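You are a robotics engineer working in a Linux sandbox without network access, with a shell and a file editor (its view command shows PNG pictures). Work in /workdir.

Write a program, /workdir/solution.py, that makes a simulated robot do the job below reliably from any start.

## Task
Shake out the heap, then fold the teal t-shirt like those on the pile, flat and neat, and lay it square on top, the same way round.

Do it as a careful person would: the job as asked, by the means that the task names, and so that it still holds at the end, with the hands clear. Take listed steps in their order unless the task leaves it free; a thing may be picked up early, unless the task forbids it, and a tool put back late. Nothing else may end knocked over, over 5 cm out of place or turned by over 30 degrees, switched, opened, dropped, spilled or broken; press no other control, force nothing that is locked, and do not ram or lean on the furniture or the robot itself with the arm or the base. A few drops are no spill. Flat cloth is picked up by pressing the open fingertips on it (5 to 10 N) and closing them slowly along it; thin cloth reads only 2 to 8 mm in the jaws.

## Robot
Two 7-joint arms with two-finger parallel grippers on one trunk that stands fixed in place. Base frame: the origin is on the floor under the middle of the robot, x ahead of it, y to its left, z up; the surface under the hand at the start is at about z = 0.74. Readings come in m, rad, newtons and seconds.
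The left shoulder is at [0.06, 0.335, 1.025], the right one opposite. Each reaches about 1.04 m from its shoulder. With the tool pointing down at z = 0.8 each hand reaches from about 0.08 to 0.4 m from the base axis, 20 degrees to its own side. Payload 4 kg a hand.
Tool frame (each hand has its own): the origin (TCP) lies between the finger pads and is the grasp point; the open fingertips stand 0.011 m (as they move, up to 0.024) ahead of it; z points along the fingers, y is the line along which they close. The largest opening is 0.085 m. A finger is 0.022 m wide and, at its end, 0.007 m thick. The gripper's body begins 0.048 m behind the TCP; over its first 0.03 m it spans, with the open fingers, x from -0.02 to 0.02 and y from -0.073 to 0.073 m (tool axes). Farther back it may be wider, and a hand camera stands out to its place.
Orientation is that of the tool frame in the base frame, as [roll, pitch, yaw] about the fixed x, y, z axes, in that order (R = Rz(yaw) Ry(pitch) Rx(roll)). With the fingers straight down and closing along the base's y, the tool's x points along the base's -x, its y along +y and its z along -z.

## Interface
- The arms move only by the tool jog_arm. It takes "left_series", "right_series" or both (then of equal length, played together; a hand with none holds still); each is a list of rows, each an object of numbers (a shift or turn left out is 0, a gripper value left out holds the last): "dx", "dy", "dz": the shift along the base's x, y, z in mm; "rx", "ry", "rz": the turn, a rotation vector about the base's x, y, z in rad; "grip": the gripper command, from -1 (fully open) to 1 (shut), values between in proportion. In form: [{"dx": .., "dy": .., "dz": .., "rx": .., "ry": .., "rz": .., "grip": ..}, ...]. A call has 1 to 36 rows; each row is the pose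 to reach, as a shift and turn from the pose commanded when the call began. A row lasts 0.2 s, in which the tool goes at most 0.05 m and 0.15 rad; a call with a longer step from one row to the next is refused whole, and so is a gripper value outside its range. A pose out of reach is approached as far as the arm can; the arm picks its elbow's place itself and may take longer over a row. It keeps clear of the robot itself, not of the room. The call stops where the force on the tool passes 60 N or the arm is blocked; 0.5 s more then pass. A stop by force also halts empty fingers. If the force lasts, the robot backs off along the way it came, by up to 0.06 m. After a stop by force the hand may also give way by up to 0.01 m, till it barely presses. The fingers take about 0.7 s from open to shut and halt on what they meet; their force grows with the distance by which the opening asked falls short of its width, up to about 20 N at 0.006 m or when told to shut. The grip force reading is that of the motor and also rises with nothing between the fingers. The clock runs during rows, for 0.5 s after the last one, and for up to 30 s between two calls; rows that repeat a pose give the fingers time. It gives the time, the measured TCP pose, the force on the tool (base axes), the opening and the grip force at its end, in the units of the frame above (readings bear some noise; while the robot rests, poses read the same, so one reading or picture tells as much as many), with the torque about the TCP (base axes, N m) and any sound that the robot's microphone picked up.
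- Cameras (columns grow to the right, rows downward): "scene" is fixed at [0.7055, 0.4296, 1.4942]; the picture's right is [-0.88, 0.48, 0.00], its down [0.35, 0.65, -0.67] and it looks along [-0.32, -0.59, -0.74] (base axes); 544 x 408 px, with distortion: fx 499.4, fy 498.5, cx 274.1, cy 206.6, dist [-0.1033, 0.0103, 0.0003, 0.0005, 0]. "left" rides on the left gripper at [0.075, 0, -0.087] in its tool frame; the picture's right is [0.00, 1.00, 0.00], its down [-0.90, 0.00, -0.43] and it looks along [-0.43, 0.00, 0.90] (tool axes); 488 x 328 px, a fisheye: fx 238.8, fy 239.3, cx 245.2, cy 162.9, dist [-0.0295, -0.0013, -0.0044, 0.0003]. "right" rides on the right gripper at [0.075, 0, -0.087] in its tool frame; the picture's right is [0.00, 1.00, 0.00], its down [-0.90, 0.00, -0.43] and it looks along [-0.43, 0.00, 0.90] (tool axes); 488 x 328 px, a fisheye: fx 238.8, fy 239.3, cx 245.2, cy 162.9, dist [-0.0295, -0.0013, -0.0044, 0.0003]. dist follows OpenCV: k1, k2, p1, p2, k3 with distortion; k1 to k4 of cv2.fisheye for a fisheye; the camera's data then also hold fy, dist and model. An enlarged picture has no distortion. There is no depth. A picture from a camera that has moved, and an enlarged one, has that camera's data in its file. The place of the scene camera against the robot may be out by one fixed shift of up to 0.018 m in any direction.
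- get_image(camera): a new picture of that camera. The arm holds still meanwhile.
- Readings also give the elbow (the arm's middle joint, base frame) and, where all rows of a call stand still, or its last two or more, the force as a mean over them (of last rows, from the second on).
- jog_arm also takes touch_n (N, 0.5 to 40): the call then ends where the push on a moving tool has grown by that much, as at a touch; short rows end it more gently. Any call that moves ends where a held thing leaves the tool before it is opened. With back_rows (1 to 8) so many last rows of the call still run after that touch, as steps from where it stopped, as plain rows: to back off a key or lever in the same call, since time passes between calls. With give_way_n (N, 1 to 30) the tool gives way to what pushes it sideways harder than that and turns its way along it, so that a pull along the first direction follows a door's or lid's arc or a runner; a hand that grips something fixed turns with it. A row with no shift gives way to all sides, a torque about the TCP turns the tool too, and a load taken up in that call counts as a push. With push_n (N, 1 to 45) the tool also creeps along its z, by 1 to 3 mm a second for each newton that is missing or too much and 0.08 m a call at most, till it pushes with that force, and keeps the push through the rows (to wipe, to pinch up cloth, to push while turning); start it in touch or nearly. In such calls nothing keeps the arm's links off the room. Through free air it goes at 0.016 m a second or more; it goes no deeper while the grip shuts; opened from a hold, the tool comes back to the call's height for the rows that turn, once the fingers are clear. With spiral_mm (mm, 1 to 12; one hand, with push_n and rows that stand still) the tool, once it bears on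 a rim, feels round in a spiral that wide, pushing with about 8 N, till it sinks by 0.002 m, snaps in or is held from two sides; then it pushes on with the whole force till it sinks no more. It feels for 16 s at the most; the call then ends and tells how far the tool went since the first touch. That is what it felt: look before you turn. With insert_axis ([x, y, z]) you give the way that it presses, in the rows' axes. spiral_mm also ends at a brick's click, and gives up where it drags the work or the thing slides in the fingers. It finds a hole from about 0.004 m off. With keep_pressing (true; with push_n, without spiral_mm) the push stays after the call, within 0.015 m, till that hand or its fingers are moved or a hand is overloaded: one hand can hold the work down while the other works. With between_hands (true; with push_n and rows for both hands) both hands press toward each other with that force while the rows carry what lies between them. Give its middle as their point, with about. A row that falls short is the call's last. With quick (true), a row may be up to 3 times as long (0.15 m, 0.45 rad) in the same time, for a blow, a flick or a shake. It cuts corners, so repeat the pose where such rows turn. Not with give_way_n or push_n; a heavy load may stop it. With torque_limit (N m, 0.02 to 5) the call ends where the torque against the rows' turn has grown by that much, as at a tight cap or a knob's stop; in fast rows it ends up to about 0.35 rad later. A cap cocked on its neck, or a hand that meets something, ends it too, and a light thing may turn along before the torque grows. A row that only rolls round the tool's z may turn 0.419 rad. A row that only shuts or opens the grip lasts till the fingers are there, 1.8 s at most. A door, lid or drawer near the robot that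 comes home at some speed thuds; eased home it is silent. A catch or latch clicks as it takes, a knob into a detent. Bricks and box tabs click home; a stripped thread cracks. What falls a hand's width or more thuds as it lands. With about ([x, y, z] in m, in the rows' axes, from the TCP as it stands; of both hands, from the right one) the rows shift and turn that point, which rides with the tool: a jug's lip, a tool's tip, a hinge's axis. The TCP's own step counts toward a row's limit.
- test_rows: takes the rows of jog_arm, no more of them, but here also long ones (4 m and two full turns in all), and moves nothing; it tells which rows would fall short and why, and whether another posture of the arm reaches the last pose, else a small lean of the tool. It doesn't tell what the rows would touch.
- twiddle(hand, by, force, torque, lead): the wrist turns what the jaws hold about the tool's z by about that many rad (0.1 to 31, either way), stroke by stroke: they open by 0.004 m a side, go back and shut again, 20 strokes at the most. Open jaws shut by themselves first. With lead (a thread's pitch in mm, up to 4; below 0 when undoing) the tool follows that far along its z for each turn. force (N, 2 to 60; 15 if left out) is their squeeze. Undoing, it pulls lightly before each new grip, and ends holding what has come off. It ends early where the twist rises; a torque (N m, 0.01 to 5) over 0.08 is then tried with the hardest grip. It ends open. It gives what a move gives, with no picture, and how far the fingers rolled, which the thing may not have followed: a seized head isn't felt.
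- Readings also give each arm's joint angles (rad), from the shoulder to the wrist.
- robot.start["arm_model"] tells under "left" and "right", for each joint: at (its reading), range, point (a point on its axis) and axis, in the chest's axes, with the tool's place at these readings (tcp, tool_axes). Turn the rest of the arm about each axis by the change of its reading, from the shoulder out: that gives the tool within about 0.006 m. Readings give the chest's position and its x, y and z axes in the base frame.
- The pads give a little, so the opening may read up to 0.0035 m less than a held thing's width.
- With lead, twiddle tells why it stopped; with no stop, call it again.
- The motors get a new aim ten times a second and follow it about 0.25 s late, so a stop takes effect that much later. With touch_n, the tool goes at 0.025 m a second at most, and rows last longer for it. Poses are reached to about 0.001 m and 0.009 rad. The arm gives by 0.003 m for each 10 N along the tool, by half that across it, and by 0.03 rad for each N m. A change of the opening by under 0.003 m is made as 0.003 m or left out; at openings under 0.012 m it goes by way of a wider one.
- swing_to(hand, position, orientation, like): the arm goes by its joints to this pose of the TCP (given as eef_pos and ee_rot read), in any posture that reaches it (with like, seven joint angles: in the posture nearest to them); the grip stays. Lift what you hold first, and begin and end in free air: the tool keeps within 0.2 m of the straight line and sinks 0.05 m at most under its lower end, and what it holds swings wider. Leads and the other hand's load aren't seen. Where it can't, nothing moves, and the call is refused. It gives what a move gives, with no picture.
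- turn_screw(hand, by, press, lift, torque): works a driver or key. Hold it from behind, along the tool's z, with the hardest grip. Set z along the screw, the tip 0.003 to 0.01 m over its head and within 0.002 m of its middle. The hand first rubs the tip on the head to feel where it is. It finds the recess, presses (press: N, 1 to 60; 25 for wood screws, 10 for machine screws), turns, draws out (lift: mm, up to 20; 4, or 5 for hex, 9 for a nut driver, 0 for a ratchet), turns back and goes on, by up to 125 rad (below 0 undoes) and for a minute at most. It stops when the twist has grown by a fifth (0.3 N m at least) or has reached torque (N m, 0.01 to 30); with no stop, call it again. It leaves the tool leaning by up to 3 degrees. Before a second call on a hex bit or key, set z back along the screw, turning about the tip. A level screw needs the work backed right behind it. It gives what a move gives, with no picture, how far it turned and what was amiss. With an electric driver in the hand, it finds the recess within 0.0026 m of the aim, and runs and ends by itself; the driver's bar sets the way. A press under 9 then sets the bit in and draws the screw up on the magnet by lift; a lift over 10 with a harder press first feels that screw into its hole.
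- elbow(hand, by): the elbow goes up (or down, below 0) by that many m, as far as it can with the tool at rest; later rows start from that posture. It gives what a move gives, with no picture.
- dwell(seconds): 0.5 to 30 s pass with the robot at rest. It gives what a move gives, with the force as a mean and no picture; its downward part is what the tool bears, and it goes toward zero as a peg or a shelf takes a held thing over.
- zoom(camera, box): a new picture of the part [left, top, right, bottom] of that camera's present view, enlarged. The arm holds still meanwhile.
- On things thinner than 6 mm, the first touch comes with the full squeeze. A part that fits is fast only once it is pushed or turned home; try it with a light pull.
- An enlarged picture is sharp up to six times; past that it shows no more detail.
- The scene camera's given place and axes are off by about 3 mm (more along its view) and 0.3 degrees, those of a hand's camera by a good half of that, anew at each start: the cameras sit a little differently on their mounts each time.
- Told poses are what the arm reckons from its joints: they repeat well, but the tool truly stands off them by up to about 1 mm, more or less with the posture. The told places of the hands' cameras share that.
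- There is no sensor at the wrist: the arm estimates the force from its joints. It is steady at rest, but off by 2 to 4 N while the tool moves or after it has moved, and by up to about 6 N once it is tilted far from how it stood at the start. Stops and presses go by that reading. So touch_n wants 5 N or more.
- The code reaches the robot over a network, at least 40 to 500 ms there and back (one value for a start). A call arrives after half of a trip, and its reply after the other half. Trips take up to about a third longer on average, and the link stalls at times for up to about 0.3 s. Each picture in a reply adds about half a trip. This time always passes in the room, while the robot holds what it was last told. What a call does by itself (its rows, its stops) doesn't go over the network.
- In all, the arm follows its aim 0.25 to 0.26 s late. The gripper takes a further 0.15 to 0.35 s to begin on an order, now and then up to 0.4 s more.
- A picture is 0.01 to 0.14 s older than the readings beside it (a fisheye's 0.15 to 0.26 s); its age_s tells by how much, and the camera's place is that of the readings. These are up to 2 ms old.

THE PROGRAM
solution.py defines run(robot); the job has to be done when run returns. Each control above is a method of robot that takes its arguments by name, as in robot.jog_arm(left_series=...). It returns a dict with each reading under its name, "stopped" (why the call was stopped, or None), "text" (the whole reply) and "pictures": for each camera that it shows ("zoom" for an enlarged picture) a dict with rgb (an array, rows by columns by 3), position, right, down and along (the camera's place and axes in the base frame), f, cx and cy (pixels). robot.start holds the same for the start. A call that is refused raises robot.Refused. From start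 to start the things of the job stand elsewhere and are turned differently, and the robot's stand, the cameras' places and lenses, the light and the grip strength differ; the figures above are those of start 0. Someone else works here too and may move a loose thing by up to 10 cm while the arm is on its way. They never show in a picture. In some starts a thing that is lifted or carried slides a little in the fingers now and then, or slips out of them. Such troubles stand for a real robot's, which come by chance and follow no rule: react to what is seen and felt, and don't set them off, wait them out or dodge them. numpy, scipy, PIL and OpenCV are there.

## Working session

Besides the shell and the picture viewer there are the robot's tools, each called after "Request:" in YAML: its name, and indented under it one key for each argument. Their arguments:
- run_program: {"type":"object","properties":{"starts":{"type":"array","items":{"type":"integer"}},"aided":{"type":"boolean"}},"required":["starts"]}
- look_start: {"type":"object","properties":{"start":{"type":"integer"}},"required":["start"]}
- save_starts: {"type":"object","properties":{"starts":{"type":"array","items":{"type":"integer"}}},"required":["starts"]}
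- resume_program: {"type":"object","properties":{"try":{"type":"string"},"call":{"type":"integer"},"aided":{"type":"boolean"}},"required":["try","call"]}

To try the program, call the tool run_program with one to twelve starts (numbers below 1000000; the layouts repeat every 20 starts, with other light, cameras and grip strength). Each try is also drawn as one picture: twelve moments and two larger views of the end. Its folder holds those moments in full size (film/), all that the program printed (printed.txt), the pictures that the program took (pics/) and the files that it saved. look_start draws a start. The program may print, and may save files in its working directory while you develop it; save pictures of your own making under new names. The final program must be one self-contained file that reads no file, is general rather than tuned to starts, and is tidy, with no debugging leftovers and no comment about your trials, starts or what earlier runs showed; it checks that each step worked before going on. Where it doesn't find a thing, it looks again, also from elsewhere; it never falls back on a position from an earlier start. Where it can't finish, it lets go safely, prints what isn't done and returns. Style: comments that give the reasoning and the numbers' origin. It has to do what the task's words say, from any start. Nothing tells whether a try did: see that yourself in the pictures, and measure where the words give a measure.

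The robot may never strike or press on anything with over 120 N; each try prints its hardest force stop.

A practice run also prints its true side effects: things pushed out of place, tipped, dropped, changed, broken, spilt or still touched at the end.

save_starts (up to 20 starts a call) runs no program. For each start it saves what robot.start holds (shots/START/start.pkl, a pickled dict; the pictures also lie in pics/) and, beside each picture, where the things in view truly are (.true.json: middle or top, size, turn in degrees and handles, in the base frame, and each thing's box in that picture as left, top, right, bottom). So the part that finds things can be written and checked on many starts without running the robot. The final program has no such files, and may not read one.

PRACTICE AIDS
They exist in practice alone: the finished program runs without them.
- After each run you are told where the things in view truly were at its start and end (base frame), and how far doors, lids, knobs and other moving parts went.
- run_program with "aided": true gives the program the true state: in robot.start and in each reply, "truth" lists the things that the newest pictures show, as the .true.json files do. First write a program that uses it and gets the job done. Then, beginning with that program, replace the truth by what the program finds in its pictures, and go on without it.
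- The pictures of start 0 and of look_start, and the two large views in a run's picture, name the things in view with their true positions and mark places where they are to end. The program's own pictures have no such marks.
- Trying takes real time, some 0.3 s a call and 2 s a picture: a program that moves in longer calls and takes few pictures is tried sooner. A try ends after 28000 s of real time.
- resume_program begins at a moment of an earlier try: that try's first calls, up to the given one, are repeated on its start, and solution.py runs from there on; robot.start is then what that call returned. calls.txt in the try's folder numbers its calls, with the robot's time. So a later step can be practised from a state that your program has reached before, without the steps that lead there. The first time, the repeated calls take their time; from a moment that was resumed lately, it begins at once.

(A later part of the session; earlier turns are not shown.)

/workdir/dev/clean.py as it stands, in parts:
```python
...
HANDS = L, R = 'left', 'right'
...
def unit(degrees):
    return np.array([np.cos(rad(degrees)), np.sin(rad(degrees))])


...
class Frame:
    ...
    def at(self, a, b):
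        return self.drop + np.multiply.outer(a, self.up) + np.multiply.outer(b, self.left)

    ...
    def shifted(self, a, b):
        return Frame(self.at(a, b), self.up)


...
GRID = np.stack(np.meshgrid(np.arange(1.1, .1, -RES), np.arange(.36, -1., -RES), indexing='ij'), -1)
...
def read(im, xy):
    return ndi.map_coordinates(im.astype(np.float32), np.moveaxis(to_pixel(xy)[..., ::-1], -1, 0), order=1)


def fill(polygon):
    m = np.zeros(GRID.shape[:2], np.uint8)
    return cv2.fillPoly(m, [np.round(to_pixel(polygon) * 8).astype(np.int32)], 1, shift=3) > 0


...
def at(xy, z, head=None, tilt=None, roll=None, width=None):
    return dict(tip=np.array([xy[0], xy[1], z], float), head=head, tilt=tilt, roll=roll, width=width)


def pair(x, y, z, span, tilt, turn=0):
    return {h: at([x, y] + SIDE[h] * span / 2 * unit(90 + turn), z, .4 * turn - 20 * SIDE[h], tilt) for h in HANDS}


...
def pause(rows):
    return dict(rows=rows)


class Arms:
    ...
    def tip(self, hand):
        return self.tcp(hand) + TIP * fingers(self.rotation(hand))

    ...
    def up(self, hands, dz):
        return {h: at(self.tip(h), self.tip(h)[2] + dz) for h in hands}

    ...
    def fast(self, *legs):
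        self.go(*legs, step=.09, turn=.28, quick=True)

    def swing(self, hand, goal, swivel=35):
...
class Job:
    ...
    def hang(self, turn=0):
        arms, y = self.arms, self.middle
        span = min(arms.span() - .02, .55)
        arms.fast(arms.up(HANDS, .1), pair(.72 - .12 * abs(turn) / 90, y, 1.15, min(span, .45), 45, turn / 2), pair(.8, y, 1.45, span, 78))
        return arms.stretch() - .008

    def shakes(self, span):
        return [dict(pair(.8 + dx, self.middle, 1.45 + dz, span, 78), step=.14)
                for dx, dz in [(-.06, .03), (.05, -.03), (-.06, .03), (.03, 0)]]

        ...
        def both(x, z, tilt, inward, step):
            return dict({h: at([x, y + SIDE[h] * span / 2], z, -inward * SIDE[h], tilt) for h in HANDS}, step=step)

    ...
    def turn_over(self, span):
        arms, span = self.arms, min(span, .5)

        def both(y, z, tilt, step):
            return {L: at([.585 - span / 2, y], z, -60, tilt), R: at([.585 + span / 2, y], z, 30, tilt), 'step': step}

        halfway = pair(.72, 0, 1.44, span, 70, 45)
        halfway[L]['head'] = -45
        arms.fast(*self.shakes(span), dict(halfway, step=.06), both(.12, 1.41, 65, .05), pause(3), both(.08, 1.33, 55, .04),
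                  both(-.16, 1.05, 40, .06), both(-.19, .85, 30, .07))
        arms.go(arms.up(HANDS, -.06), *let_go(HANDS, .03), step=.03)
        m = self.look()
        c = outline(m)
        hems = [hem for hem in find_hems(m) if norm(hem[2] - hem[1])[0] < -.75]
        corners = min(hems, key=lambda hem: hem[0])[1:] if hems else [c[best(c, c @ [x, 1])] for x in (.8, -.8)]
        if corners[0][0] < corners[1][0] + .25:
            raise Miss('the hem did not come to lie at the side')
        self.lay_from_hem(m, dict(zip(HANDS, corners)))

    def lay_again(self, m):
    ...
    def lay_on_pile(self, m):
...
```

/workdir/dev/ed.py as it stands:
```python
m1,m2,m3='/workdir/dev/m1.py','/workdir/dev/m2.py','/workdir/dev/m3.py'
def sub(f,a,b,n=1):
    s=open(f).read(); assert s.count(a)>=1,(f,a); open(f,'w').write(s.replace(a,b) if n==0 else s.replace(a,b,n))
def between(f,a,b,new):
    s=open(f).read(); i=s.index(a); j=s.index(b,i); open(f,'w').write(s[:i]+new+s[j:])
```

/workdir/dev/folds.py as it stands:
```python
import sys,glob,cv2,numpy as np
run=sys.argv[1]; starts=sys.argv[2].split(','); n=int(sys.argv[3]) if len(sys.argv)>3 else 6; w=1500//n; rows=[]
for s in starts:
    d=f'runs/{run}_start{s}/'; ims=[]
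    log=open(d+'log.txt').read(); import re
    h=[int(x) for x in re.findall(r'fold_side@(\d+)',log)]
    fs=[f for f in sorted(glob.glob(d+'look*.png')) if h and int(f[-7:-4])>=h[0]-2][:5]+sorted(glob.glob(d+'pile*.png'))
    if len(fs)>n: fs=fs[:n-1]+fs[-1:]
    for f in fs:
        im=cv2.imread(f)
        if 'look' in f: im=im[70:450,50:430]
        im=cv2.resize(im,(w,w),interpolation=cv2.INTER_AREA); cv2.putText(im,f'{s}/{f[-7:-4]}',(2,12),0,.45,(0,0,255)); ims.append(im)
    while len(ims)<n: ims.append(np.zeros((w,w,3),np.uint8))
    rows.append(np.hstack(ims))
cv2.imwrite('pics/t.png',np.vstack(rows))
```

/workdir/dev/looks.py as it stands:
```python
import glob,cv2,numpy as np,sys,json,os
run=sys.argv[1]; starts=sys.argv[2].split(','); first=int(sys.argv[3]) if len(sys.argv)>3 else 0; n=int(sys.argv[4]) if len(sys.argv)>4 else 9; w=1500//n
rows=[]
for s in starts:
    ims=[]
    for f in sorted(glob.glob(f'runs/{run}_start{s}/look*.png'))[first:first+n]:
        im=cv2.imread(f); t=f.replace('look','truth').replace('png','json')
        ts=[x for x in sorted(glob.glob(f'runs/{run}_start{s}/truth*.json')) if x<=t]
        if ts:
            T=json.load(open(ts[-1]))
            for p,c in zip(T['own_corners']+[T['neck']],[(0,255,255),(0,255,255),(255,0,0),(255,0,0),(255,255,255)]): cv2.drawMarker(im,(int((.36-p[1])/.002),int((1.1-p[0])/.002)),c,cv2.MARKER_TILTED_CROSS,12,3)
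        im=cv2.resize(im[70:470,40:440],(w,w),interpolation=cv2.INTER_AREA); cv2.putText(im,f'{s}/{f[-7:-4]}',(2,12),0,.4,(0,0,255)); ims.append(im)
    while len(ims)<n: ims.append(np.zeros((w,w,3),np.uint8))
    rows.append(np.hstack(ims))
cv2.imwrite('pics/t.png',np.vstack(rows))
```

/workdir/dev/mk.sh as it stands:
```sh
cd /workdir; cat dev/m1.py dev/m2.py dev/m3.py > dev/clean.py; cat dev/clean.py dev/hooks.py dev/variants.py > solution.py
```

Request:
run_program:
  starts: [7]
  aided: true

```text
start 7: the program ran to its end; ended at 96 s after 25 calls; force stops 0; side effects: none; picture: runs/019_start7/film.png
truly, at the start (base frame, m): teal t-shirt middle [0.506, -0.135, 0.793], its own corners (two of the hem, then the upper outer ends) [[0.426, -0.105, 0.742], [0.454, -0.119, 0.742], [0.409, -0.216, 0.751], [0.429, -0.183, 0.748]], the middle of its top edge [0.535, -0.127, 0.836], 11% lying open
truly, at the end (base frame, m): teal t-shirt middle [0.506, -0.135, 0.793], its own corners (two of the hem, then the upper outer ends) [[0.426, -0.105, 0.742], [0.454, -0.119, 0.742], [0.409, -0.216, 0.751], [0.429, -0.183, 0.748]], the middle of its top edge [0.535, -0.127, 0.836], 11% lying open; folded t-shirt middle [0.457, -0.501, 0.769], turned -91.0 degrees; folded t-shirt middle [0.472, -0.5, 0.749], turned -92.0 degrees
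hang l [0.8  0.17 1.45] q[-0.4  0.6 -1.3  0.9  0.9  0.7 -0.2] e[0.25 0.43 1.38] r [ 0.8  -0.33  1.45] q[-0.8  0.7 -1.5  0.8  0.7  0.7  0.1] e[ 0.23 -0.51  1.36] [] t 30.4
top l [0.34 0.12 1.41] q[-1.5  0.7 -2.7  1.5  0.4  1.1 -0. ] e[0.07 0.6  1.35] r [0.84 0.12 1.41] q[ 0.3  0.8 -0.7  0.6  1.   0.5 -0.4] e[ 0.33 -0.25  1.34] [] t 34.0
mid l [ 0.33 -0.16  1.05] q[-1.4 -0.2 -2.2  1.8 -0.6  0.5  0.5] e[0.02 0.23 1.43] r [ 0.84 -0.16  1.05] q[-0.2  0.9 -1.   0.9  0.7  0.9  0.1] e[ 0.37 -0.42  1.29] [] t 38.0
end l [ 0.33 -0.19  0.92] q[-1.6 -0.5 -2.4  1.8 -0.8  0.5  0.7] e[0.05 0.11 1.39] r [ 0.84 -0.19  0.92] q[-0.2  1.1 -0.9  0.9  0.7  0.9  0.1] e[ 0.41 -0.42  1.24] [] t 39.8
hang l [0.8  0.17 1.45] q[-0.4  0.6 -1.3  0.9  0.9  0.7 -0.3] e[0.25 0.43 1.39] r [ 0.8  -0.33  1.45] q[-0.8  0.7 -1.5  0.8  0.6  0.7  0.1] e[ 0.23 -0.51  1.36] [] t 59.2
top l [0.34 0.12 1.41] q[-1.5  0.7 -2.7  1.5  0.4  1.1 -0. ] e[0.07 0.6  1.35] r [0.84 0.12 1.41] q[ 0.3  0.7 -0.7  0.6  1.   0.5 -0.4] e[ 0.33 -0.25  1.34] [] t 62.8
mid l [ 0.34 -0.03  1.2 ] q[-1.3  0.3 -2.4  1.8  0.3  0.8 -0.1] e[0.08 0.46 1.43] r [ 0.83 -0.03  1.2 ] q[ 0.1  0.8 -0.9  0.6  0.7  1.  -0. ] e[ 0.37 -0.32  1.31] [] t 65.0
mid l [ 0.53 -0.1   1.08] q[-1.8 -0.6 -2.1  1.3 -0.6  1.   0.2] e[0.09 0.1  1.37] r [ 0.84 -0.1   1.08] q[-0.   0.9 -0.9  0.6  0.7  1.2  0.1] e[ 0.4  -0.34  1.28] [] t 67.1
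end l [ 0.51 -0.17  0.92] q[-1.9 -0.8 -2.3  1.2 -0.7  1.   0.3] e[0.14 0.03 1.31] r [ 0.83 -0.17  0.92] q[-0.   1.1 -0.9  0.6  0.7  1.2  0.2] e[ 0.44 -0.35  1.21] [] t 68.5
hang l [0.8  0.17 1.45] q[-0.4  0.6 -1.3  0.9  0.9  0.7 -0.3] e[0.25 0.43 1.39] r [ 0.8  -0.33  1.45] q[-0.8  0.7 -1.5  0.8  0.6  0.7  0.1] e[ 0.23 -0.51  1.36] [] t 86.8
top l [0.33 0.12 1.41] q[-1.5  0.7 -2.7  1.5  0.4  1.1 -0. ] e[0.07 0.6  1.35] r [0.83 0.12 1.41] q[ 0.3  0.7 -0.7  0.6  1.   0.5 -0.4] e[ 0.33 -0.25  1.34] [] t 90.5
mid l [ 0.4  -0.16  1.05] q[ 0.5  0.7 -1.   1.   0.7  1.5 -0.1] e[0.31 0.2  1.34] r [ 0.84 -0.16  1.05] q[-0.1  1.  -0.9  0.6  0.7  1.3  0.2] e[ 0.4  -0.36  1.26] [] t 94.4
end l [ 0.45 -0.19  0.92] q[ 0.5  0.9 -0.9  1.1  0.7  1.3 -0.3] e[0.35 0.16 1.28] r [ 0.84 -0.19  0.92] q[-0.1  1.1 -0.9  0.6  0.7  1.3  0.2] e[ 0.44 -0.36  1.21] [] t 95.7
```

```bash
cd /workdir; python3 - <<'E'
exec(open('/workdir/dev/ed.py').read())
between(m3,"        def both(y, z, tilt, step):","        arms.go(arms.up(HANDS, -.06)","""        def both(near, y, z, tilt, step):
            return {L: at([near, y], z, -68, tilt), R: at([.335 + span, y], z, 30, tilt), 'step': step}

        halfway = pair(.72, 0, 1.44, span, 70, 45)
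        halfway[L]['head'] = -45
        arms.fast(*self.shakes(span), dict(halfway, step=.06), both(.335, .12, 1.41, 65, .05), pause(3), both(.345, .08, 1.33, 48, .04),
                  both(.39, -.16, 1.05, 10, .06), both(.42, -.19, .85, 10, .07))
""")
sub(m3,"pair(.72 - .12 * abs(turn) / 90, y, 1.15, min(span, .45), 45, turn / 2)","pair(.72, y, 1.15, min(span, .45), 45, turn / 2)")
E
sh dev/mk.sh; cat > dev/e12.py <<'E'

def run(robot):
    import pickle
    job = Job(robot); arms = job.arms
    def show(tag):
        l = arms.last
        print(tag, *['%s %s q%s e%s' % (h[0], arms.tip(h).round(2), np.round(l[h + '_joint angles'], 1), np.round(l[h + '_elbow'], 2)) for h in HANDS], [x[:200] for x in l['text'].split('\n') if 'reach' in x or 'longer' in x], 't %.1f' % l['clock'])
    def shape(f, pts): return fill(np.array([f.at(a, b) for a, b in pts] + [f.at(a, -b) for a, b in pts[::-1]]))
    FLAT = [(.68, .228), (.26, .228), (.26, .29), (.1, .3), (.03, .135), (0, .07), (.016, 0)]; PACK = [(.355, .14), (.03, .14), (0, .07), (.016, 0)]
    def pinch(spots, width=0, crossed=False, least=0):
        for h in spots: arms.swing(h, dict(spots[h], tip=spots[h]['tip'] + [0, 0, .16]), 50 if crossed and h == R else 35)
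        arms.fast({h: dict(s, tip=s['tip'] + [0, 0, .05], width=.01) for h, s in spots.items()}); show('pinch')
    arms.pinch = pinch; arms.stretch = lambda: S[0]; S = [.53]
    go0 = arms.go
    def go(*a, **k):
        try: go0(*a, **k)
        finally: show(' go')
    arms.go = go
    look0 = job.look; job.look(); job.find_pile = lambda: 0
    try:
        if job.pile.drop[1] > -.6:
            def look(): look0(); S[0] = .46; return shape(Frame(np.array([.58, -.56]), unit(90)), FLAT) & (GRID[..., 1] > -.28)
            job.look = look; job.away = True; job.face_up = lambda: True
            job.lay_again(shape(Frame(np.array([.28, job.middle]), unit(0)), FLAT))
        else:
            f = Frame(np.array([.3, job.middle]), unit(0)); job.note = print
            globals()['find_prints'] = lambda im: [f.shifted(.345 + .13, 0)]
            job.lay_on_pile(shape(Frame(f.at(.7, 0), -f.up), PACK))
    except (Miss, robot.Refused) as e: show('MISS %s' % e)
E
cat dev/clean.py dev/e12.py > solution.py
```

```text
(no output)
```

Request:
run_program:
  starts: [7,12]
  aided: true

```text
start 7: the program ran to its end; ended at 90 s after 25 calls; force stops 0; side effects: none; picture: runs/020_start7/film.png
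truly, at the start (base frame, m): teal t-shirt middle [0.506, -0.135, 0.793], its own corners (two of the hem, then the upper outer ends) [[0.426, -0.105, 0.742], [0.454, -0.119, 0.742], [0.409, -0.216, 0.751], [0.429, -0.183, 0.748]], the middle of its top edge [0.535, -0.127, 0.836], 11% lying open
truly, at the end (base frame, m): teal t-shirt middle [0.506, -0.135, 0.793], its own corners (two of the hem, then the upper outer ends) [[0.426, -0.105, 0.742], [0.454, -0.119, 0.742], [0.41, -0.216, 0.751], [0.429, -0.183, 0.748]], the middle of its top edge [0.535, -0.127, 0.836], 11% lying open
 go l [0.41 0.2  1.07] q[-0.5  0.3 -1.2  1.5  0.3  1.5  2.5] e[0.17 0.4  1.42] r [ 0.42 -0.19  1.07] q[-0.4  0.3 -1.1  1.5  0.3  1.5  2.5] e[ 0.17 -0.39  1.43] [] t 1.0
 go l [0.38 0.17 0.79] q[-0.2  0.7 -0.9  2.1  0.9  0.8 -0.9] e[0.33 0.38 1.34] r [ 0.39 -0.37  0.79] q[-0.8  0.7 -1.   2.2  0.9  0.8 -0.5] e[ 0.24 -0.53  1.34] [] t 35.5
pinch l [0.38 0.17 0.79] q[-0.2  0.7 -0.9  2.1  0.9  0.8 -0.9] e[0.33 0.38 1.34] r [ 0.39 -0.37  0.79] q[-0.8  0.7 -1.   2.2  0.9  0.8 -0.5] e[ 0.24 -0.53  1.34] [] t 35.5
 go l [0.8  0.17 1.45] q[-0.4  0.6 -1.3  0.9  0.9  0.7 -0.3] e[0.26 0.43 1.38] r [ 0.8  -0.34  1.45] q[-0.8  0.7 -1.6  0.8  0.7  0.8  0.1] e[ 0.24 -0.52  1.35] [] t 38.3
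 go l [ 0.42 -0.19  0.85] q[ 0.5  1.  -0.9  1.3  0.8  1.1 -0.3] e[0.36 0.16 1.27] r [ 0.84 -0.19  0.85] q[-0.1  1.2 -0.9  0.6  0.8  1.2  0.1] e[ 0.45 -0.37  1.17] [] t 46.4
 go l [ 0.42 -0.19  0.79] q[ 0.5  1.  -0.9  1.3  0.8  1.  -0.3] e[0.37 0.15 1.24] r [ 0.84 -0.19  0.79] q[-0.1  1.3 -0.9  0.7  0.8  1.1  0.1] e[ 0.46 -0.37  1.15] [] t 48.7
 go l [ 0.42 -0.19  0.88] q[ 0.5  0.9 -0.9  1.2  0.8  1.2 -0.2] e[0.35 0.17 1.28] r [ 0.83 -0.19  0.88] q[-0.1  1.2 -0.9  0.6  0.7  1.2  0.2] e[ 0.44 -0.37  1.19] [] t 50.9
 go l [0.8  0.   0.79] q[ 0.2  1.3 -0.6  0.6  0.3  1.   0.6] e[0.45 0.26 1.15] r [0.36 0.   0.79] q[ 0.3  0.8 -0.8  1.8  0.7  0.9  0.1] e[ 0.35 -0.24  1.32] [] t 70.1
pinch l [0.8  0.   0.79] q[ 0.2  1.3 -0.6  0.6  0.3  1.   0.6] e[0.45 0.26 1.15] r [0.36 0.   0.79] q[ 0.3  0.8 -0.8  1.8  0.7  0.9  0.1] e[ 0.35 -0.24  1.32] [] t 70.1
 go l [0.8  0.12 1.45] q[-0.1  0.4 -0.5  0.9  0.2  0.6 -0. ] e[0.22 0.34 1.41] r [ 0.8  -0.29  1.45] q[-0.7  0.5 -1.2  0.9  0.3  0.6  0.2] e[ 0.22 -0.47  1.39] [] t 74.0
 go l [0.28 0.14 1.43] q[-2.2  0.7 -2.7  1.6 -0.4  1.1  0.7] e[-0.1   0.53  1.36] r [ 0.28 -0.31  1.43] q[-1.9  0.9 -2.5  1.3 -0.2  1.4  0.6] e[-0.07 -0.62  1.3 ] [] t 80.4
 go l [0.89 0.14 0.81] q[ 0.3  1.1  0.2  1.1 -0.2  0.3 -0. ] e[0.41 0.22 1.23] r [ 0.89 -0.31  0.81] q[-0.1  1.  -0.3  1.1  0.3  0.3 -0. ] e[ 0.42 -0.39  1.24] [] t 86.3
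 go l [0.95 0.14 0.75] q[ 0.3  1.3  0.2  0.6 -0.2  0.5 -0. ] e[0.45 0.22 1.13] r [ 0.95 -0.31  0.75] q[-0.1  1.3 -0.3  0.8  0.3  0.4  0. ] e[ 0.46 -0.38  1.15] [] t 89.5

start 12: the program ran to its end; ended at 67 s after 15 calls; force stops 0; side effects: none; picture: runs/020_start12/film.png
truly, at the start (base frame, m): teal t-shirt middle [0.494, -0.145, 0.793], its own corners (two of the hem, then the upper outer ends) [[0.574, -0.175, 0.742], [0.546, -0.161, 0.742], [0.591, -0.064, 0.751], [0.571, -0.097, 0.748]], the middle of its top edge [0.465, -0.153, 0.836], 11% lying open
truly, at the end (base frame, m): teal t-shirt middle [0.494, -0.145, 0.793], its own corners (two of the hem, then the upper outer ends) [[0.574, -0.175, 0.742], [0.546, -0.161, 0.742], [0.591, -0.064, 0.751], [0.571, -0.097, 0.748]], the middle of its top edge [0.465, -0.153, 0.836], 11% lying open; folded t-shirt middle [0.459, -0.658, 0.769], turned -102.0 degrees; folded t-shirt middle [0.471, -0.658, 0.749], turned -103.0 degrees
 go l [0.43 0.17 1.05] q[-0.   0.3 -0.6  1.5  0.2  1.4  2.6] e[0.17 0.34 1.43] r [ 0.41 -0.2   1.1 ] q[-0.5  0.3 -1.1  1.4  0.3  1.6  2.5] e[ 0.16 -0.39  1.43] [] t 1.0
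packet 0.0 -0.0 0.11772390351777184 9.43689570931383e-16 [0.14 0.14 0.14 0.14 0.14 0.14 0.14] [0.14 0.14 0.14 0.14 0.14 0.14 0.14]
 go l [ 0.66 -0.03  0.79] q[ 0.1  1.1 -0.7  1.   0.2  0.9  1.1] e[0.44 0.3  1.21] r [ 0.66 -0.23  0.79] q[-0.2  1.  -0.7  1.2  0.4  1.1 -2. ] e[ 0.41 -0.42  1.25] [] t 44.5
pinch l [ 0.66 -0.03  0.79] q[ 0.1  1.1 -0.7  1.   0.2  0.9  1.1] e[0.44 0.3  1.21] r [ 0.66 -0.23  0.79] q[-0.2  1.  -0.7  1.2  0.4  1.1 -2. ] e[ 0.41 -0.42  1.25] [] t 44.5
start 0.3357239035177718 15.0
 go l [ 0.76 -0.03  1.14] q[ 0.1  1.  -0.8  0.3 -0.   1.4  0.9] e[0.41 0.31 1.25] r [ 0.76 -0.23  1.14] q[ 0.   0.8 -0.6  0.4  0.5  1.6 -1.8] e[ 0.36 -0.33  1.32] [] t 48.7
 go l [ 0.66 -0.52  1.12] q[ 1.   1.2  0.1  0.4 -0.3  0.1  0.2] e[0.29 0.01 1.17] r [ 0.67 -0.71  1.17] q[-0.6  0.8 -0.6  0.3  0.5  1.6 -1.1] e[ 0.3  -0.52  1.32] [] t 54.0
 go l [ 0.33 -0.53  0.8 ] q[ 1.2  1.2 -0.1  0.7 -0.2  0.5  0.4] e[ 0.22 -0.03  1.16] r [ 0.28 -0.72  0.8 ] q[-1.4  0.7 -0.5  1.8  0.5  0.8 -1.2] e[ 0.1  -0.59  1.35] [] t 60.6
 go l [ 0.33 -0.53  0.88] q[ 1.2  1.1 -0.1  0.6 -0.2  0.7  0.4] e[ 0.21 -0.02  1.2 ] r [ 0.28 -0.72  0.88] q[-1.5  0.6 -0.6  1.7  0.4  1.  -1.1] e[ 0.07 -0.55  1.38] [] t 62.4
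```

```bash
cd /workdir; sh dev/mk.sh; tail -3 solution.py | cut -c1-250
```

```text
LIMIT = 3200; SNAP = "fold_over", "lay_on_pile", "turn_over"; FORCE = False
VARIANTS = {2: dict(FORCE=True), 10: dict(), 14: dict(TAUT=-.002), 4: dict(CUFF_LINE=.15, FORCE=True), 17: dict(END_INSET=.015), 18: dict(), 12: dict(), 15: dict(),
            8: dict(), 7: dict(), 11: dict(), 0: dict()}
```

Request:
run_program:
  starts: [2,10,14,4,17,18,12,15,8,7,11,0]
  aided: true

```text
start 2: the program ran to its end; ended at 398 s after 111 calls; force stops 0; side effects: none; picture: runs/021_start2/film.png
truly, at the start (base frame, m): teal t-shirt middle [0.498, -0.122, 0.78], its own corners (two of the hem, then the upper outer ends) [[0.372, -0.118, 0.742], [0.519, -0.111, 0.741], [0.4, -0.244, 0.741], [0.42, -0.058, 0.741]], the middle of its top edge [0.633, -0.152, 0.743], 13% lying open
truly, at the end (base frame, m): teal t-shirt middle [0.5, -0.075, 0.794], its own corners (two of the hem, then the upper outer ends) [[0.555, -0.032, 0.741], [0.551, -0.169, 0.744], [0.567, -0.078, 0.767], [0.501, -0.047, 0.861]], the middle of its top edge [0.573, -0.068, 0.832], 11% lying open
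variant 2 {'FORCE': True}
CHECK OK
not done: forced
time limit
shake_out@7 775 hang_by@28 676 lay_from_hem@40 463 fold_side@53 fold_side@62 fold_over@71 lay_on_pile@81 recover@94 take_back@95 recover@99 calls 106 real 3197

start 10: the program ran to its end; ended at 372 s after 99 calls; force stops 0; side effects: none; picture: runs/021_start10/film.png
truly, at the start (base frame, m): teal t-shirt middle [0.498, -0.122, 0.78], its own corners (two of the hem, then the upper outer ends) [[0.372, -0.118, 0.742], [0.519, -0.111, 0.741], [0.4, -0.244, 0.741], [0.42, -0.058, 0.741]], the middle of its top edge [0.633, -0.152, 0.743], 13% lying open
truly, at the end (base frame, m): teal t-shirt middle [0.442, -0.634, 0.792], its own corners (two of the hem, then the upper outer ends) [[0.603, -0.581, 0.79], [0.58, -0.699, 0.787], [0.526, -0.719, 0.789], [0.515, -0.555, 0.788]], the middle of its top edge [0.612, -0.636, 0.781], 29% lying open
variant 10 {}
CHECK OK
shake_out@7 661 hang_by@28 525 lay_from_hem@40 456 fold_side@53 fold_side@62 fold_over@71 lay_on_pile@81 calls 94 real 2881

start 14: the program ran to its end; ended at 417 s after 100 calls; force stops 0; side effects: none; picture: runs/021_start14/film.png
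truly, at the start (base frame, m): teal t-shirt middle [0.498, -0.122, 0.78], its own corners (two of the hem, then the upper outer ends) [[0.372, -0.118, 0.742], [0.519, -0.111, 0.741], [0.4, -0.244, 0.741], [0.419, -0.058, 0.741]], the middle of its top edge [0.633, -0.152, 0.743], 13% lying open
truly, at the end (base frame, m): teal t-shirt middle [0.416, -0.627, 0.792], its own corners (two of the hem, then the upper outer ends) [[0.528, -0.567, 0.793], [0.559, -0.697, 0.788], [0.502, -0.649, 0.787], [0.475, -0.586, 0.796]], the middle of its top edge [0.585, -0.596, 0.781], 29% lying open
variant 14 {'TAUT': -0.002}
not done: the shirt sticks out beyond the pile
time limit
shake_out@7 768 hang_by@28 683 lay_from_hem@40 456 fold_side@53 fold_side@62 fold_over@71 lay_on_pile@81 recover@94 calls 95 real 3169

start 4: the program ran to its end; ended at 426 s after 103 calls; force stops 0; side effects: tee is still touched; picture: runs/021_start4/film.png
truly, at the start (base frame, m): teal t-shirt middle [0.498, -0.122, 0.78], its own corners (two of the hem, then the upper outer ends) [[0.372, -0.118, 0.742], [0.519, -0.111, 0.741], [0.4, -0.244, 0.741], [0.42, -0.058, 0.741]], the middle of its top edge [0.633, -0.152, 0.743], 13% lying open
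truly, at the end (base frame, m): teal t-shirt middle [0.571, -0.085, 0.749], its own corners (two of the hem, then the upper outer ends) [[0.274, 0.088, 0.754], [0.285, -0.298, 0.753], [0.798, -0.318, 0.756], [0.739, 0.129, 0.742]], the middle of its top edge [0.858, -0.044, 0.742], 73% lying open; folded t-shirt middle [0.447, -0.547, 0.769], turned -92.0 degrees; folded t-shirt middle [0.462, -0.547, 0.749], turned -93.0 degrees
variant 4 {'CUFF_LINE': 0.15, 'FORCE': True}
not done: the side did not stay folded in
time limit
shake_out@7 773 hang_by@28 701 lay_from_hem@40 479 fold_side@53 fold_side@62 recover@71 shake_out@75 776 hang_by@96 437 calls 103 real 3291

start 17: the program ran to its end; ended at 547 s after 138 calls; force stops 0; side effects: none; picture: runs/021_start17/film.png
truly, at the start (base frame, m): teal t-shirt middle [0.498, -0.122, 0.78], its own corners (two of the hem, then the upper outer ends) [[0.372, -0.118, 0.742], [0.519, -0.111, 0.741], [0.4, -0.244, 0.741], [0.42, -0.058, 0.741]], the middle of its top edge [0.633, -0.152, 0.743], 13% lying open
truly, at the end (base frame, m): teal t-shirt middle [0.444, -0.644, 0.792], its own corners (two of the hem, then the upper outer ends) [[0.563, -0.558, 0.792], [0.58, -0.706, 0.793], [0.527, -0.703, 0.787], [0.533, -0.585, 0.786]], the middle of its top edge [0.617, -0.627, 0.781], 30% lying open
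variant 17 {'END_INSET': 0.015}
not done: the shirt does not lie square on the pile
time limit
shake_out@7 660 hang_by@28 306 hang_by@40 247 hang_by@52 303 hang_by@64 491 lay_from_hem@76 472 fold_side@91 fold_side@100 fold_over@109 lay_on_pile@119 recover@132 calls 133 real 3935

start 18: the program ran to its end; ended at 344 s after 88 calls; force stops 0; side effects: tee is still touched; picture: runs/021_start18/film.png
truly, at the start (base frame, m): teal t-shirt middle [0.502, -0.158, 0.781], its own corners (two of the hem, then the upper outer ends) [[0.628, -0.161, 0.742], [0.481, -0.169, 0.741], [0.6, -0.036, 0.741], [0.581, -0.221, 0.741]], the middle of its top edge [0.367, -0.128, 0.743], 13% lying open
truly, at the end (base frame, m): teal t-shirt middle [0.614, -0.141, 0.744], its own corners (two of the hem, then the upper outer ends) [[0.963, 0.102, 0.747], [0.974, -0.371, 0.757], [0.427, -0.383, 0.743], [0.42, 0.116, 0.741]], the middle of its top edge [0.308, -0.156, 0.742], 94% lying open
variant 18 {}
not done: it found no way there; nothing moved
time limit
shake_out@7 773 hang_by@28 486 hang_by@40 recover@42 shake_out@47 777 hang_by@68 685 lay_from_hem@80 467 calls 88 real 3220

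start 12: the program ran to its end; ended at 409 s after 102 calls; force stops 0; side effects: tee is still touched; picture: runs/021_start12/film.png
truly, at the start (base frame, m): teal t-shirt middle [0.494, -0.145, 0.793], its own corners (two of the hem, then the upper outer ends) [[0.574, -0.175, 0.742], [0.546, -0.161, 0.742], [0.591, -0.064, 0.751], [0.571, -0.097, 0.748]], the middle of its top edge [0.465, -0.153, 0.836], 11% lying open
truly, at the end (base frame, m): teal t-shirt middle [0.618, -0.126, 0.746], its own corners (two of the hem, then the upper outer ends) [[0.966, 0.103, 0.749], [0.955, -0.361, 0.746], [0.469, -0.39, 0.741], [0.454, 0.129, 0.741]], the middle of its top edge [0.313, -0.136, 0.742], 90% lying open
variant 12 {}
time limit
shake_out@7 780 hang_by@28 666 lay_from_hem@40 475 hang_by@53 551 turn_over@58 lay_from_hem@65 471 hang_by@80 686 lay_from_hem@92 477 calls 100 real 3351

start 15: the program ran to its end; ended at 409 s after 103 calls; force stops 0; side effects: tee is still touched; picture: runs/021_start15/film.png
truly, at the start (base frame, m): teal t-shirt middle [0.494, -0.145, 0.793], its own corners (two of the hem, then the upper outer ends) [[0.574, -0.175, 0.742], [0.546, -0.16, 0.742], [0.591, -0.064, 0.751], [0.571, -0.097, 0.748]], the middle of its top edge [0.465, -0.153, 0.836], 11% lying open
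truly, at the end (base frame, m): teal t-shirt middle [0.51, -0.084, 0.745], its own corners (two of the hem, then the upper outer ends) [[0.904, 0.092, 0.746], [0.831, -0.354, 0.753], [0.271, -0.316, 0.757], [0.45, 0.15, 0.761]], the middle of its top edge [0.221, -0.016, 0.742], 88% lying open; folded t-shirt middle [0.464, -0.522, 0.769], turned -81.0 degrees; folded t-shirt middle [0.475, -0.511, 0.749], turned -82.0 degrees
variant 15 {}
time limit
shake_out@7 718 hang_by@28 521 hang_by@40 722 lay_from_hem@52 481 hang_by@67 526 turn_over@72 lay_from_hem@79 461 hang_by@94 424 calls 101 real 3402

start 8: the program ran to its end; ended at 394 s after 89 calls; force stops 0; side effects: tee is still touched; picture: runs/021_start8/film.png
truly, at the start (base frame, m): teal t-shirt middle [0.494, -0.145, 0.793], its own corners (two of the hem, then the upper outer ends) [[0.574, -0.175, 0.742], [0.546, -0.161, 0.742], [0.591, -0.064, 0.751], [0.571, -0.097, 0.748]], the middle of its top edge [0.465, -0.153, 0.836], 11% lying open
truly, at the end (base frame, m): teal t-shirt middle [0.526, -0.055, 0.746], its own corners (two of the hem, then the upper outer ends) [[0.943, 0.03, 0.743], [0.799, -0.218, 0.748], [0.254, -0.286, 0.747], [0.536, 0.177, 0.747]], the middle of its top edge [0.249, 0.081, 0.742], 82% lying open; folded t-shirt middle [0.471, -0.508, 0.749], turned -75.0 degrees; folded t-shirt middle [0.461, -0.512, 0.769], turned -73.0 degrees
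variant 8 {}
time limit
shake_out@7 779 hang_by@28 694 lay_from_hem@40 453 hang_by@53 546 turn_over@58 lay_from_hem@65 470 hang_by@80 420 calls 87 real 3239

start 7: the program ran to its end; ended at 400 s after 102 calls; force stops 0; side effects: tee is still touched; picture: runs/021_start7/film.png
truly, at the start (base frame, m): teal t-shirt middle [0.506, -0.135, 0.793], its own corners (two of the hem, then the upper outer ends) [[0.426, -0.105, 0.742], [0.454, -0.119, 0.742], [0.409, -0.216, 0.751], [0.429, -0.183, 0.748]], the middle of its top edge [0.535, -0.127, 0.836], 11% lying open
truly, at the end (base frame, m): teal t-shirt middle [0.611, -0.103, 0.745], its own corners (two of the hem, then the upper outer ends) [[0.95, 0.136, 0.742], [0.967, -0.325, 0.742], [0.414, -0.318, 0.77], [0.441, 0.118, 0.741]], the middle of its top edge [0.312, -0.109, 0.742], 90% lying open
variant 7 {}
not done: it found no way there; nothing moved
time limit
shake_out@7 579 hang_by@28 430 hang_by@40 recover@42 shake_out@47 763 hang_by@68 434 hang_by@80 509 lay_from_hem@92 454 calls 102 real 3386

start 11: the program ran to its end; ended at 369 s after 91 calls; force stops 0; side effects: tee is still touched; picture: runs/021_start11/film.png
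truly, at the start (base frame, m): teal t-shirt middle [0.506, -0.135, 0.793], its own corners (two of the hem, then the upper outer ends) [[0.426, -0.105, 0.742], [0.454, -0.119, 0.742], [0.409, -0.216, 0.751], [0.429, -0.183, 0.748]], the middle of its top edge [0.535, -0.127, 0.836], 11% lying open
truly, at the end (base frame, m): teal t-shirt middle [0.483, -0.145, 0.748], its own corners (two of the hem, then the upper outer ends) [[0.844, 0.079, 0.742], [0.821, -0.403, 0.747], [0.291, -0.349, 0.745], [0.286, 0.079, 0.77]], the middle of its top edge [0.325, -0.14, 0.743], 80% lying open; folded t-shirt middle [0.453, -0.653, 0.749], turned -89.0 degrees; folded t-shirt middle [0.44, -0.658, 0.769], turned -88.0 degrees
variant 11 {}
time limit
shake_out@7 746 hang_by@28 604 lay_from_hem@40 464 hang_by@55 574 turn_over@60 lay_from_hem@67 480 hang_by@82 571 calls 89 real 3202

start 0: the program ran to its end; ended at 474 s after 121 calls; force stops 0; side effects: tee is still touched; picture: runs/021_start0/film.png
truly, at the start (base frame, m): teal t-shirt middle [0.494, -0.145, 0.793], its own corners (two of the hem, then the upper outer ends) [[0.574, -0.175, 0.742], [0.546, -0.16, 0.742], [0.591, -0.064, 0.751], [0.571, -0.097, 0.748]], the middle of its top edge [0.465, -0.153, 0.836], 11% lying open
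truly, at the end (base frame, m): teal t-shirt middle [0.717, -0.104, 0.747], its own corners (two of the hem, then the upper outer ends) [[0.821, 0.099, 0.748], [0.882, -0.335, 0.766], [0.538, -0.368, 0.75], [0.554, 0.159, 0.764]], the middle of its top edge [0.425, -0.09, 0.742], 69% lying open
variant 0 {}
not done: the fingers got no cloth
time limit
shake_out@7 777 hang_by@28 429 hang_by@40 recover@46 shake_out@52 717 hang_by@73 379 hang_by@85 498 hang_by@97 521 turn_over@102 lay_from_hem@109 484 calls 119 real 3785
```

```bash
cd /workdir; python3 dev/folds.py 021 2,10,14,17,4 5; cp pics/t.png pics/a.png; for s in 2 10 14 17 4; do echo "--- $s"; grep -E "^   (flat|flap|strip|over|packet|start|on pile|widest|outline)" runs/021_start$s/log.txt | cut -c1-200; grep -A1 "on pile" runs/021_start$s/log.txt | grep TRUE;  grep -A2 "on pile" runs/021_start$s/log.txt | tail -1| grep TRUE; sed -n '/== fold_over/,$p' runs/021_start$s/log.txt | grep "jog_a pinch\|jog_a lay_on" | cut -c1-140; done
```

```text
--- 2
   flat -196 -4 [35,15,9,10,2,18,34] [680,682,682,679,679,677,675] [239,240] [294,297]
   flap 87 132
   widest 594 -137
   flap 73 123
   widest 551 147
   strip 264 -2 [123,126,128,130,132,133,133,135,135,134,134] [124,127,127,127,127,134,136,136,136,137,135]
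   over [36,34] [98,-99]
   packet -393 2 115 -3 [140,139,137,137,137,138,136] [143,136,138,140,136,133,131]
   start 333 0
   outline -129 245 [139,139,138,138,142,146,147,141] [134,138,139,141,145,150,154,148]
   on pile 5 -2 -445
   TRUE [[156,44],[166,-61],[137,-96],[119,37],[230,-14]] [[-123,-130],[206,-144],[217,133],[-116,137]] 0.816
74 jog_a pinch<_pinch t=301/2386 l[335,3,768] w4.8 F0 q0.3,-1.4 r[334,-193,769] w4.4 F3 q-0.1,-1.3 
86 jog_a pinch<_pinch t=344/2660 l[714,4,774] w8.0 F3 q0.1,1.2 r[719,-188,774] w8.4 F4 q-0.1,-1.8 
87 jog_a lay_on_pile<f t=348/2736 l[804,27,1148] w7.2 F-1 q-0.1,1.1 r[807,-188,1158] w7.2 F-0 q0.1,-1.8 
88 jog_a lay_on_pile<f t=353/2823 l[614,-440,1137] w7.2 F-0 q1.0,0.1 r[623,-653,1154] w7.2 F0 q-0.6,-1.1 
89 jog_a lay_on_pile<f t=360/2929 l[280,-439,820] w25.2 F-0 q1.1,0.3 r[280,-656,824] w25.2 F1 q-1.4,-1.0 
98 jog_a pinch<_pinch t=382/3026 l[339,140,1371] w84.8 F1 q-0.4,-0.9 r[500,-505,813] w7.6 F6 q-0.9,-0.6 
--- 10
   flat 2 -14 [30,13,9,13,3,24,42] [681,681,683,682,684,684,686] [237,237] [294,287]
   flap 89 118
   widest 590 -141
   flap 70 145
   widest 662 143
   strip 4 -4 [127,127,128,128,131,131,130,128,129,134,136] [127,122,128,129,133,134,134,131,131,134,131]
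   over [42,36] [102,-102]
   packet 4 2 89 17 [145,140,136,135,138,138,139] [143,140,138,137,135,130,125]
   start 307 3
   outline -117 232 [148,142,146,144,146,150,154,158] [128,132,138,144,146,152,158,155]
   on pile -5 17 -3
   TRUE [[203,70],[192,-50],[140,-75],[113,87],[217,16]] [[-115,-118],[186,-160],[202,154],[-98,146]] 0.819
74 jog_a pinch<_pinch t=300/2231 l[326,-50,769] w3.9 F2 q0.5,-1.4 r[333,-254,769] w4.5 F-0 q-0.3,-1.2 
86 jog_a pinch<_pinch t=344/2547 l[690,-32,773] w8.1 F4 q0.1,1.1 r[699,-227,774] w8.4 F4 q-0.2,-1.9 
87 jog_a lay_on_pile<f t=348/2625 l[783,-8,1126] w7.2 F0 q0.0,1.0 r[785,-227,1133] w8.1 F-2 q0.0,-1.8 
88 jog_a lay_on_pile<f t=353/2710 l[626,-518,1105] w7.5 F0 q1.0,0.5 r[626,-734,1135] w8.1 F-1 q-0.7,-1.1 
89 jog_a lay_on_pile<f t=360/2839 l[322,-502,821] w25.2 F2 q1.2,0.6 r[299,-726,825] w25.2 F-1 q-1.4,-1.1 
--- 14
   flat 348 -8 [37,17,13,16,4,22,39] [686,686,686,685,683,683,682] [238,238] [294,287]
   flap 88 121
   widest 478 -146
   flap 64 140
   widest 657 147
   strip 2 2 [125,125,125,128,128,130,132,137,137,139,140] [122,118,126,127,131,137,141,140,138,136,134]
   over [36,37] [100,-97]
   packet 5 2 108 12 [138,143,139,137,138,136,134] [144,141,139,139,137,136,136]
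   start 326 0
   outline -123 229 [144,146,146,145,145,146,144,142] [130,133,137,144,148,156,163,135]
   on pile -1 17 -180
   TRUE [[159,49],[176,-84],[124,-30],[104,36],[213,14]] [[-109,144],[-118,-127],[181,-168],[214,129]] 0.816
74 jog_a pinch<_pinch t=327/2445 l[322,-39,770] w3.6 F1 q0.5,-1.4 r[330,-234,770] w4.7 F1 q-0.2,-1.2 
86 jog_a pinch<_pinch t=384/2853 l[701,-38,776] w7.6 F6 q0.2,1.1 r[706,-232,774] w7.6 F6 q-0.2,-1.9 
87 jog_a lay_on_pile<f t=388/2931 l[790,-15,1138] w6.8 F-1 q0.0,1.1 r[794,-229,1151] w7.2 F-1 q0.0,-1.8 
88 jog_a lay_on_pile<f t=394/3011 l[595,-488,1128] w6.8 F-2 q1.0,0.0 r[626,-702,1146] w7.2 F1 q-0.7,-1.0 
89 jog_a lay_on_pile<f t=401/3122 l[272,-526,823] w24.9 F-1 q1.2,0.2 r[293,-749,824] w25.3 F1 q-1.4,-0.9 
--- 17
   flat 3 6 [42,22,3,17,15,20,34] [682,682,683,683,683,682,682] [239,239] [309,290]
   flap 90 129
   widest 617 -148
   flap 78 144
   widest 658 140
   strip 2 0 [131,131,127,126,128,130,132,134,137,138,138] [126,129,131,129,129,135,135,135,135,136,136]
   over [41,40] [115,-111]
   packet 282 -2 102 -7 [147,147,147,144,140,138,134] [152,146,144,145,143,141,141]
   start 320 0
   outline -129 235 [141,143,142,143,145,148,151,152] [146,149,155,160,165,168,168,150]
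   on pile -4 -15 -5
   TRUE [[173,54],[165,-95],[113,-83],[139,32],[214,-23]] [[-103,137],[-122,-145],[177,-175],[208,149]] 0.823
112 jog_a pinch<_pinch t=464/3514 l[333,-31,769] w4.8 F2 q0.5,-1.4 r[341,-258,770] w3.2 F-2 q-0.3,-1.2 
124 jog_a pinch<_pinch t=514/3722 l[705,-15,774] w6.8 F4 q0.1,1.2 r[700,-222,774] w9.2 F2 q-0.2,-1.9 
125 jog_a lay_on_pile<f t=518/3774 l[796,1,1136] w6.8 F-0 q-0.0,1.1 r[784,-227,1147] w8.8 F-2 q0.0,-1.8 
126 jog_a lay_on_pile<f t=524/3834 l[610,-477,1123] w6.4 F-0 q1.0,0.1 r[654,-699,1140] w8.8 F-0 q-0.6,-0.9 
127 jog_a lay_on_pile<f t=531/3913 l[295,-532,822] w24.8 F1 q1.2,0.3 r[330,-765,824] w24.4 F-1 q-1.4,-0.8 
--- 4
   flat -244 6 [39,16,9,15,10,12,30] [671,669,667,664,662,662,662] [239,239] [290,279]
   flap 85 112
   widest 339 -153
   flap 79 117
   widest 655 159
```

View /workdir/pics/a.png

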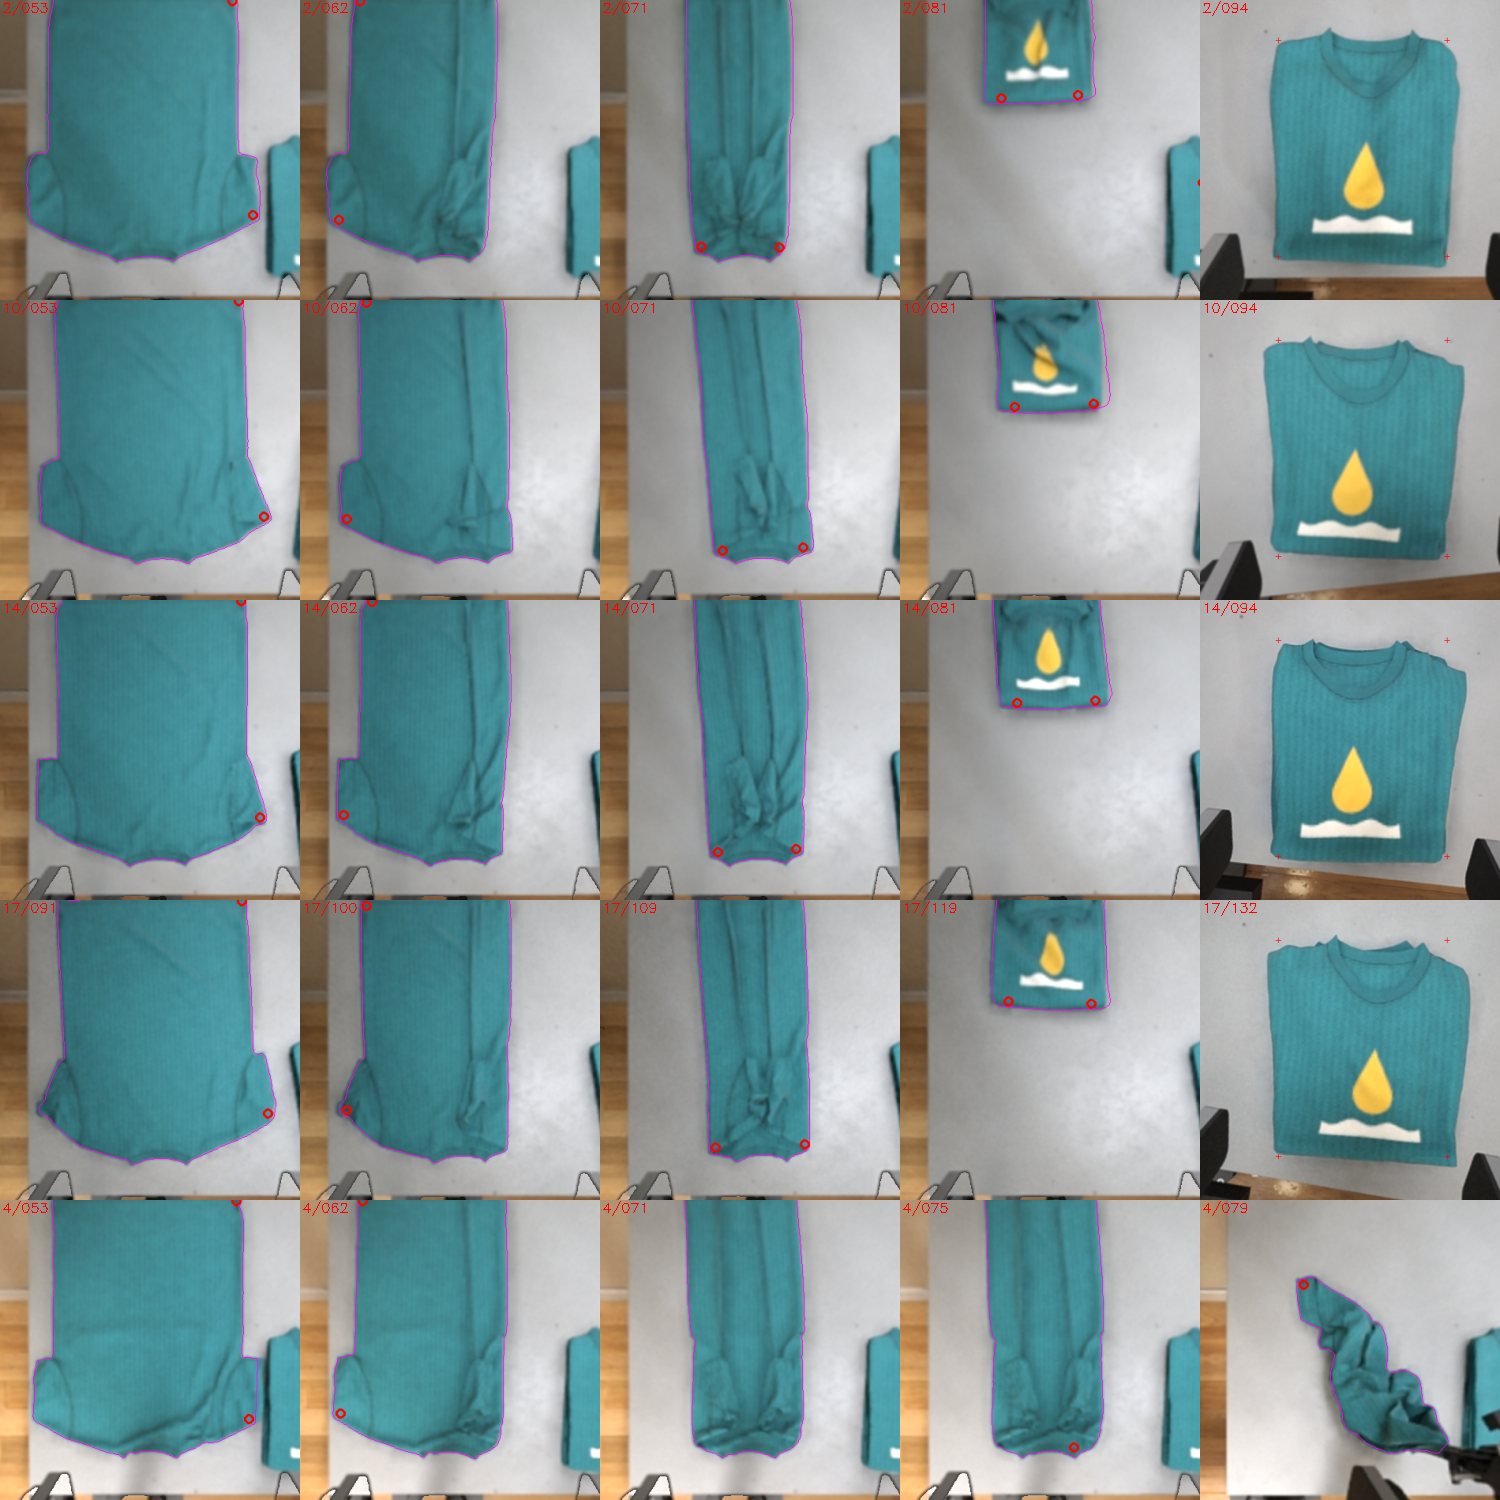

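```bash
cd /workdir; python3 dev/looks.py 021 12,15,8,11 4 6; cp pics/t.png pics/a.png;  python3 dev/looks.py 021 17,18,7,0 2 10; for s in 12 15 8 11 0 18 7; do echo "--- $s"; grep -E "^   (flat)" runs/021_start$s/log.txt | cut -c1-200; done
```

```text
--- 12
   flat -3 -10 [37,12,16,15,2,24,39] [599,590,586,581,574,573,565] [0,205] [297,311]
--- 15
   flat -4 -8 [33,14,8,13,7,20,45] [579,574,567,559,552,547,541] [0,0] [272,290]
--- 8
   flat -1 -12 [34,21,12,5,16,20,53] [547,537,529,527,524,521,524] [0,0] [262,268]
--- 11
   flat -2 -6 [37,22,2,10,11,26,45] [571,565,558,552,546,542,536] [0,0] [294,289]
--- 0
--- 18
--- 7
```

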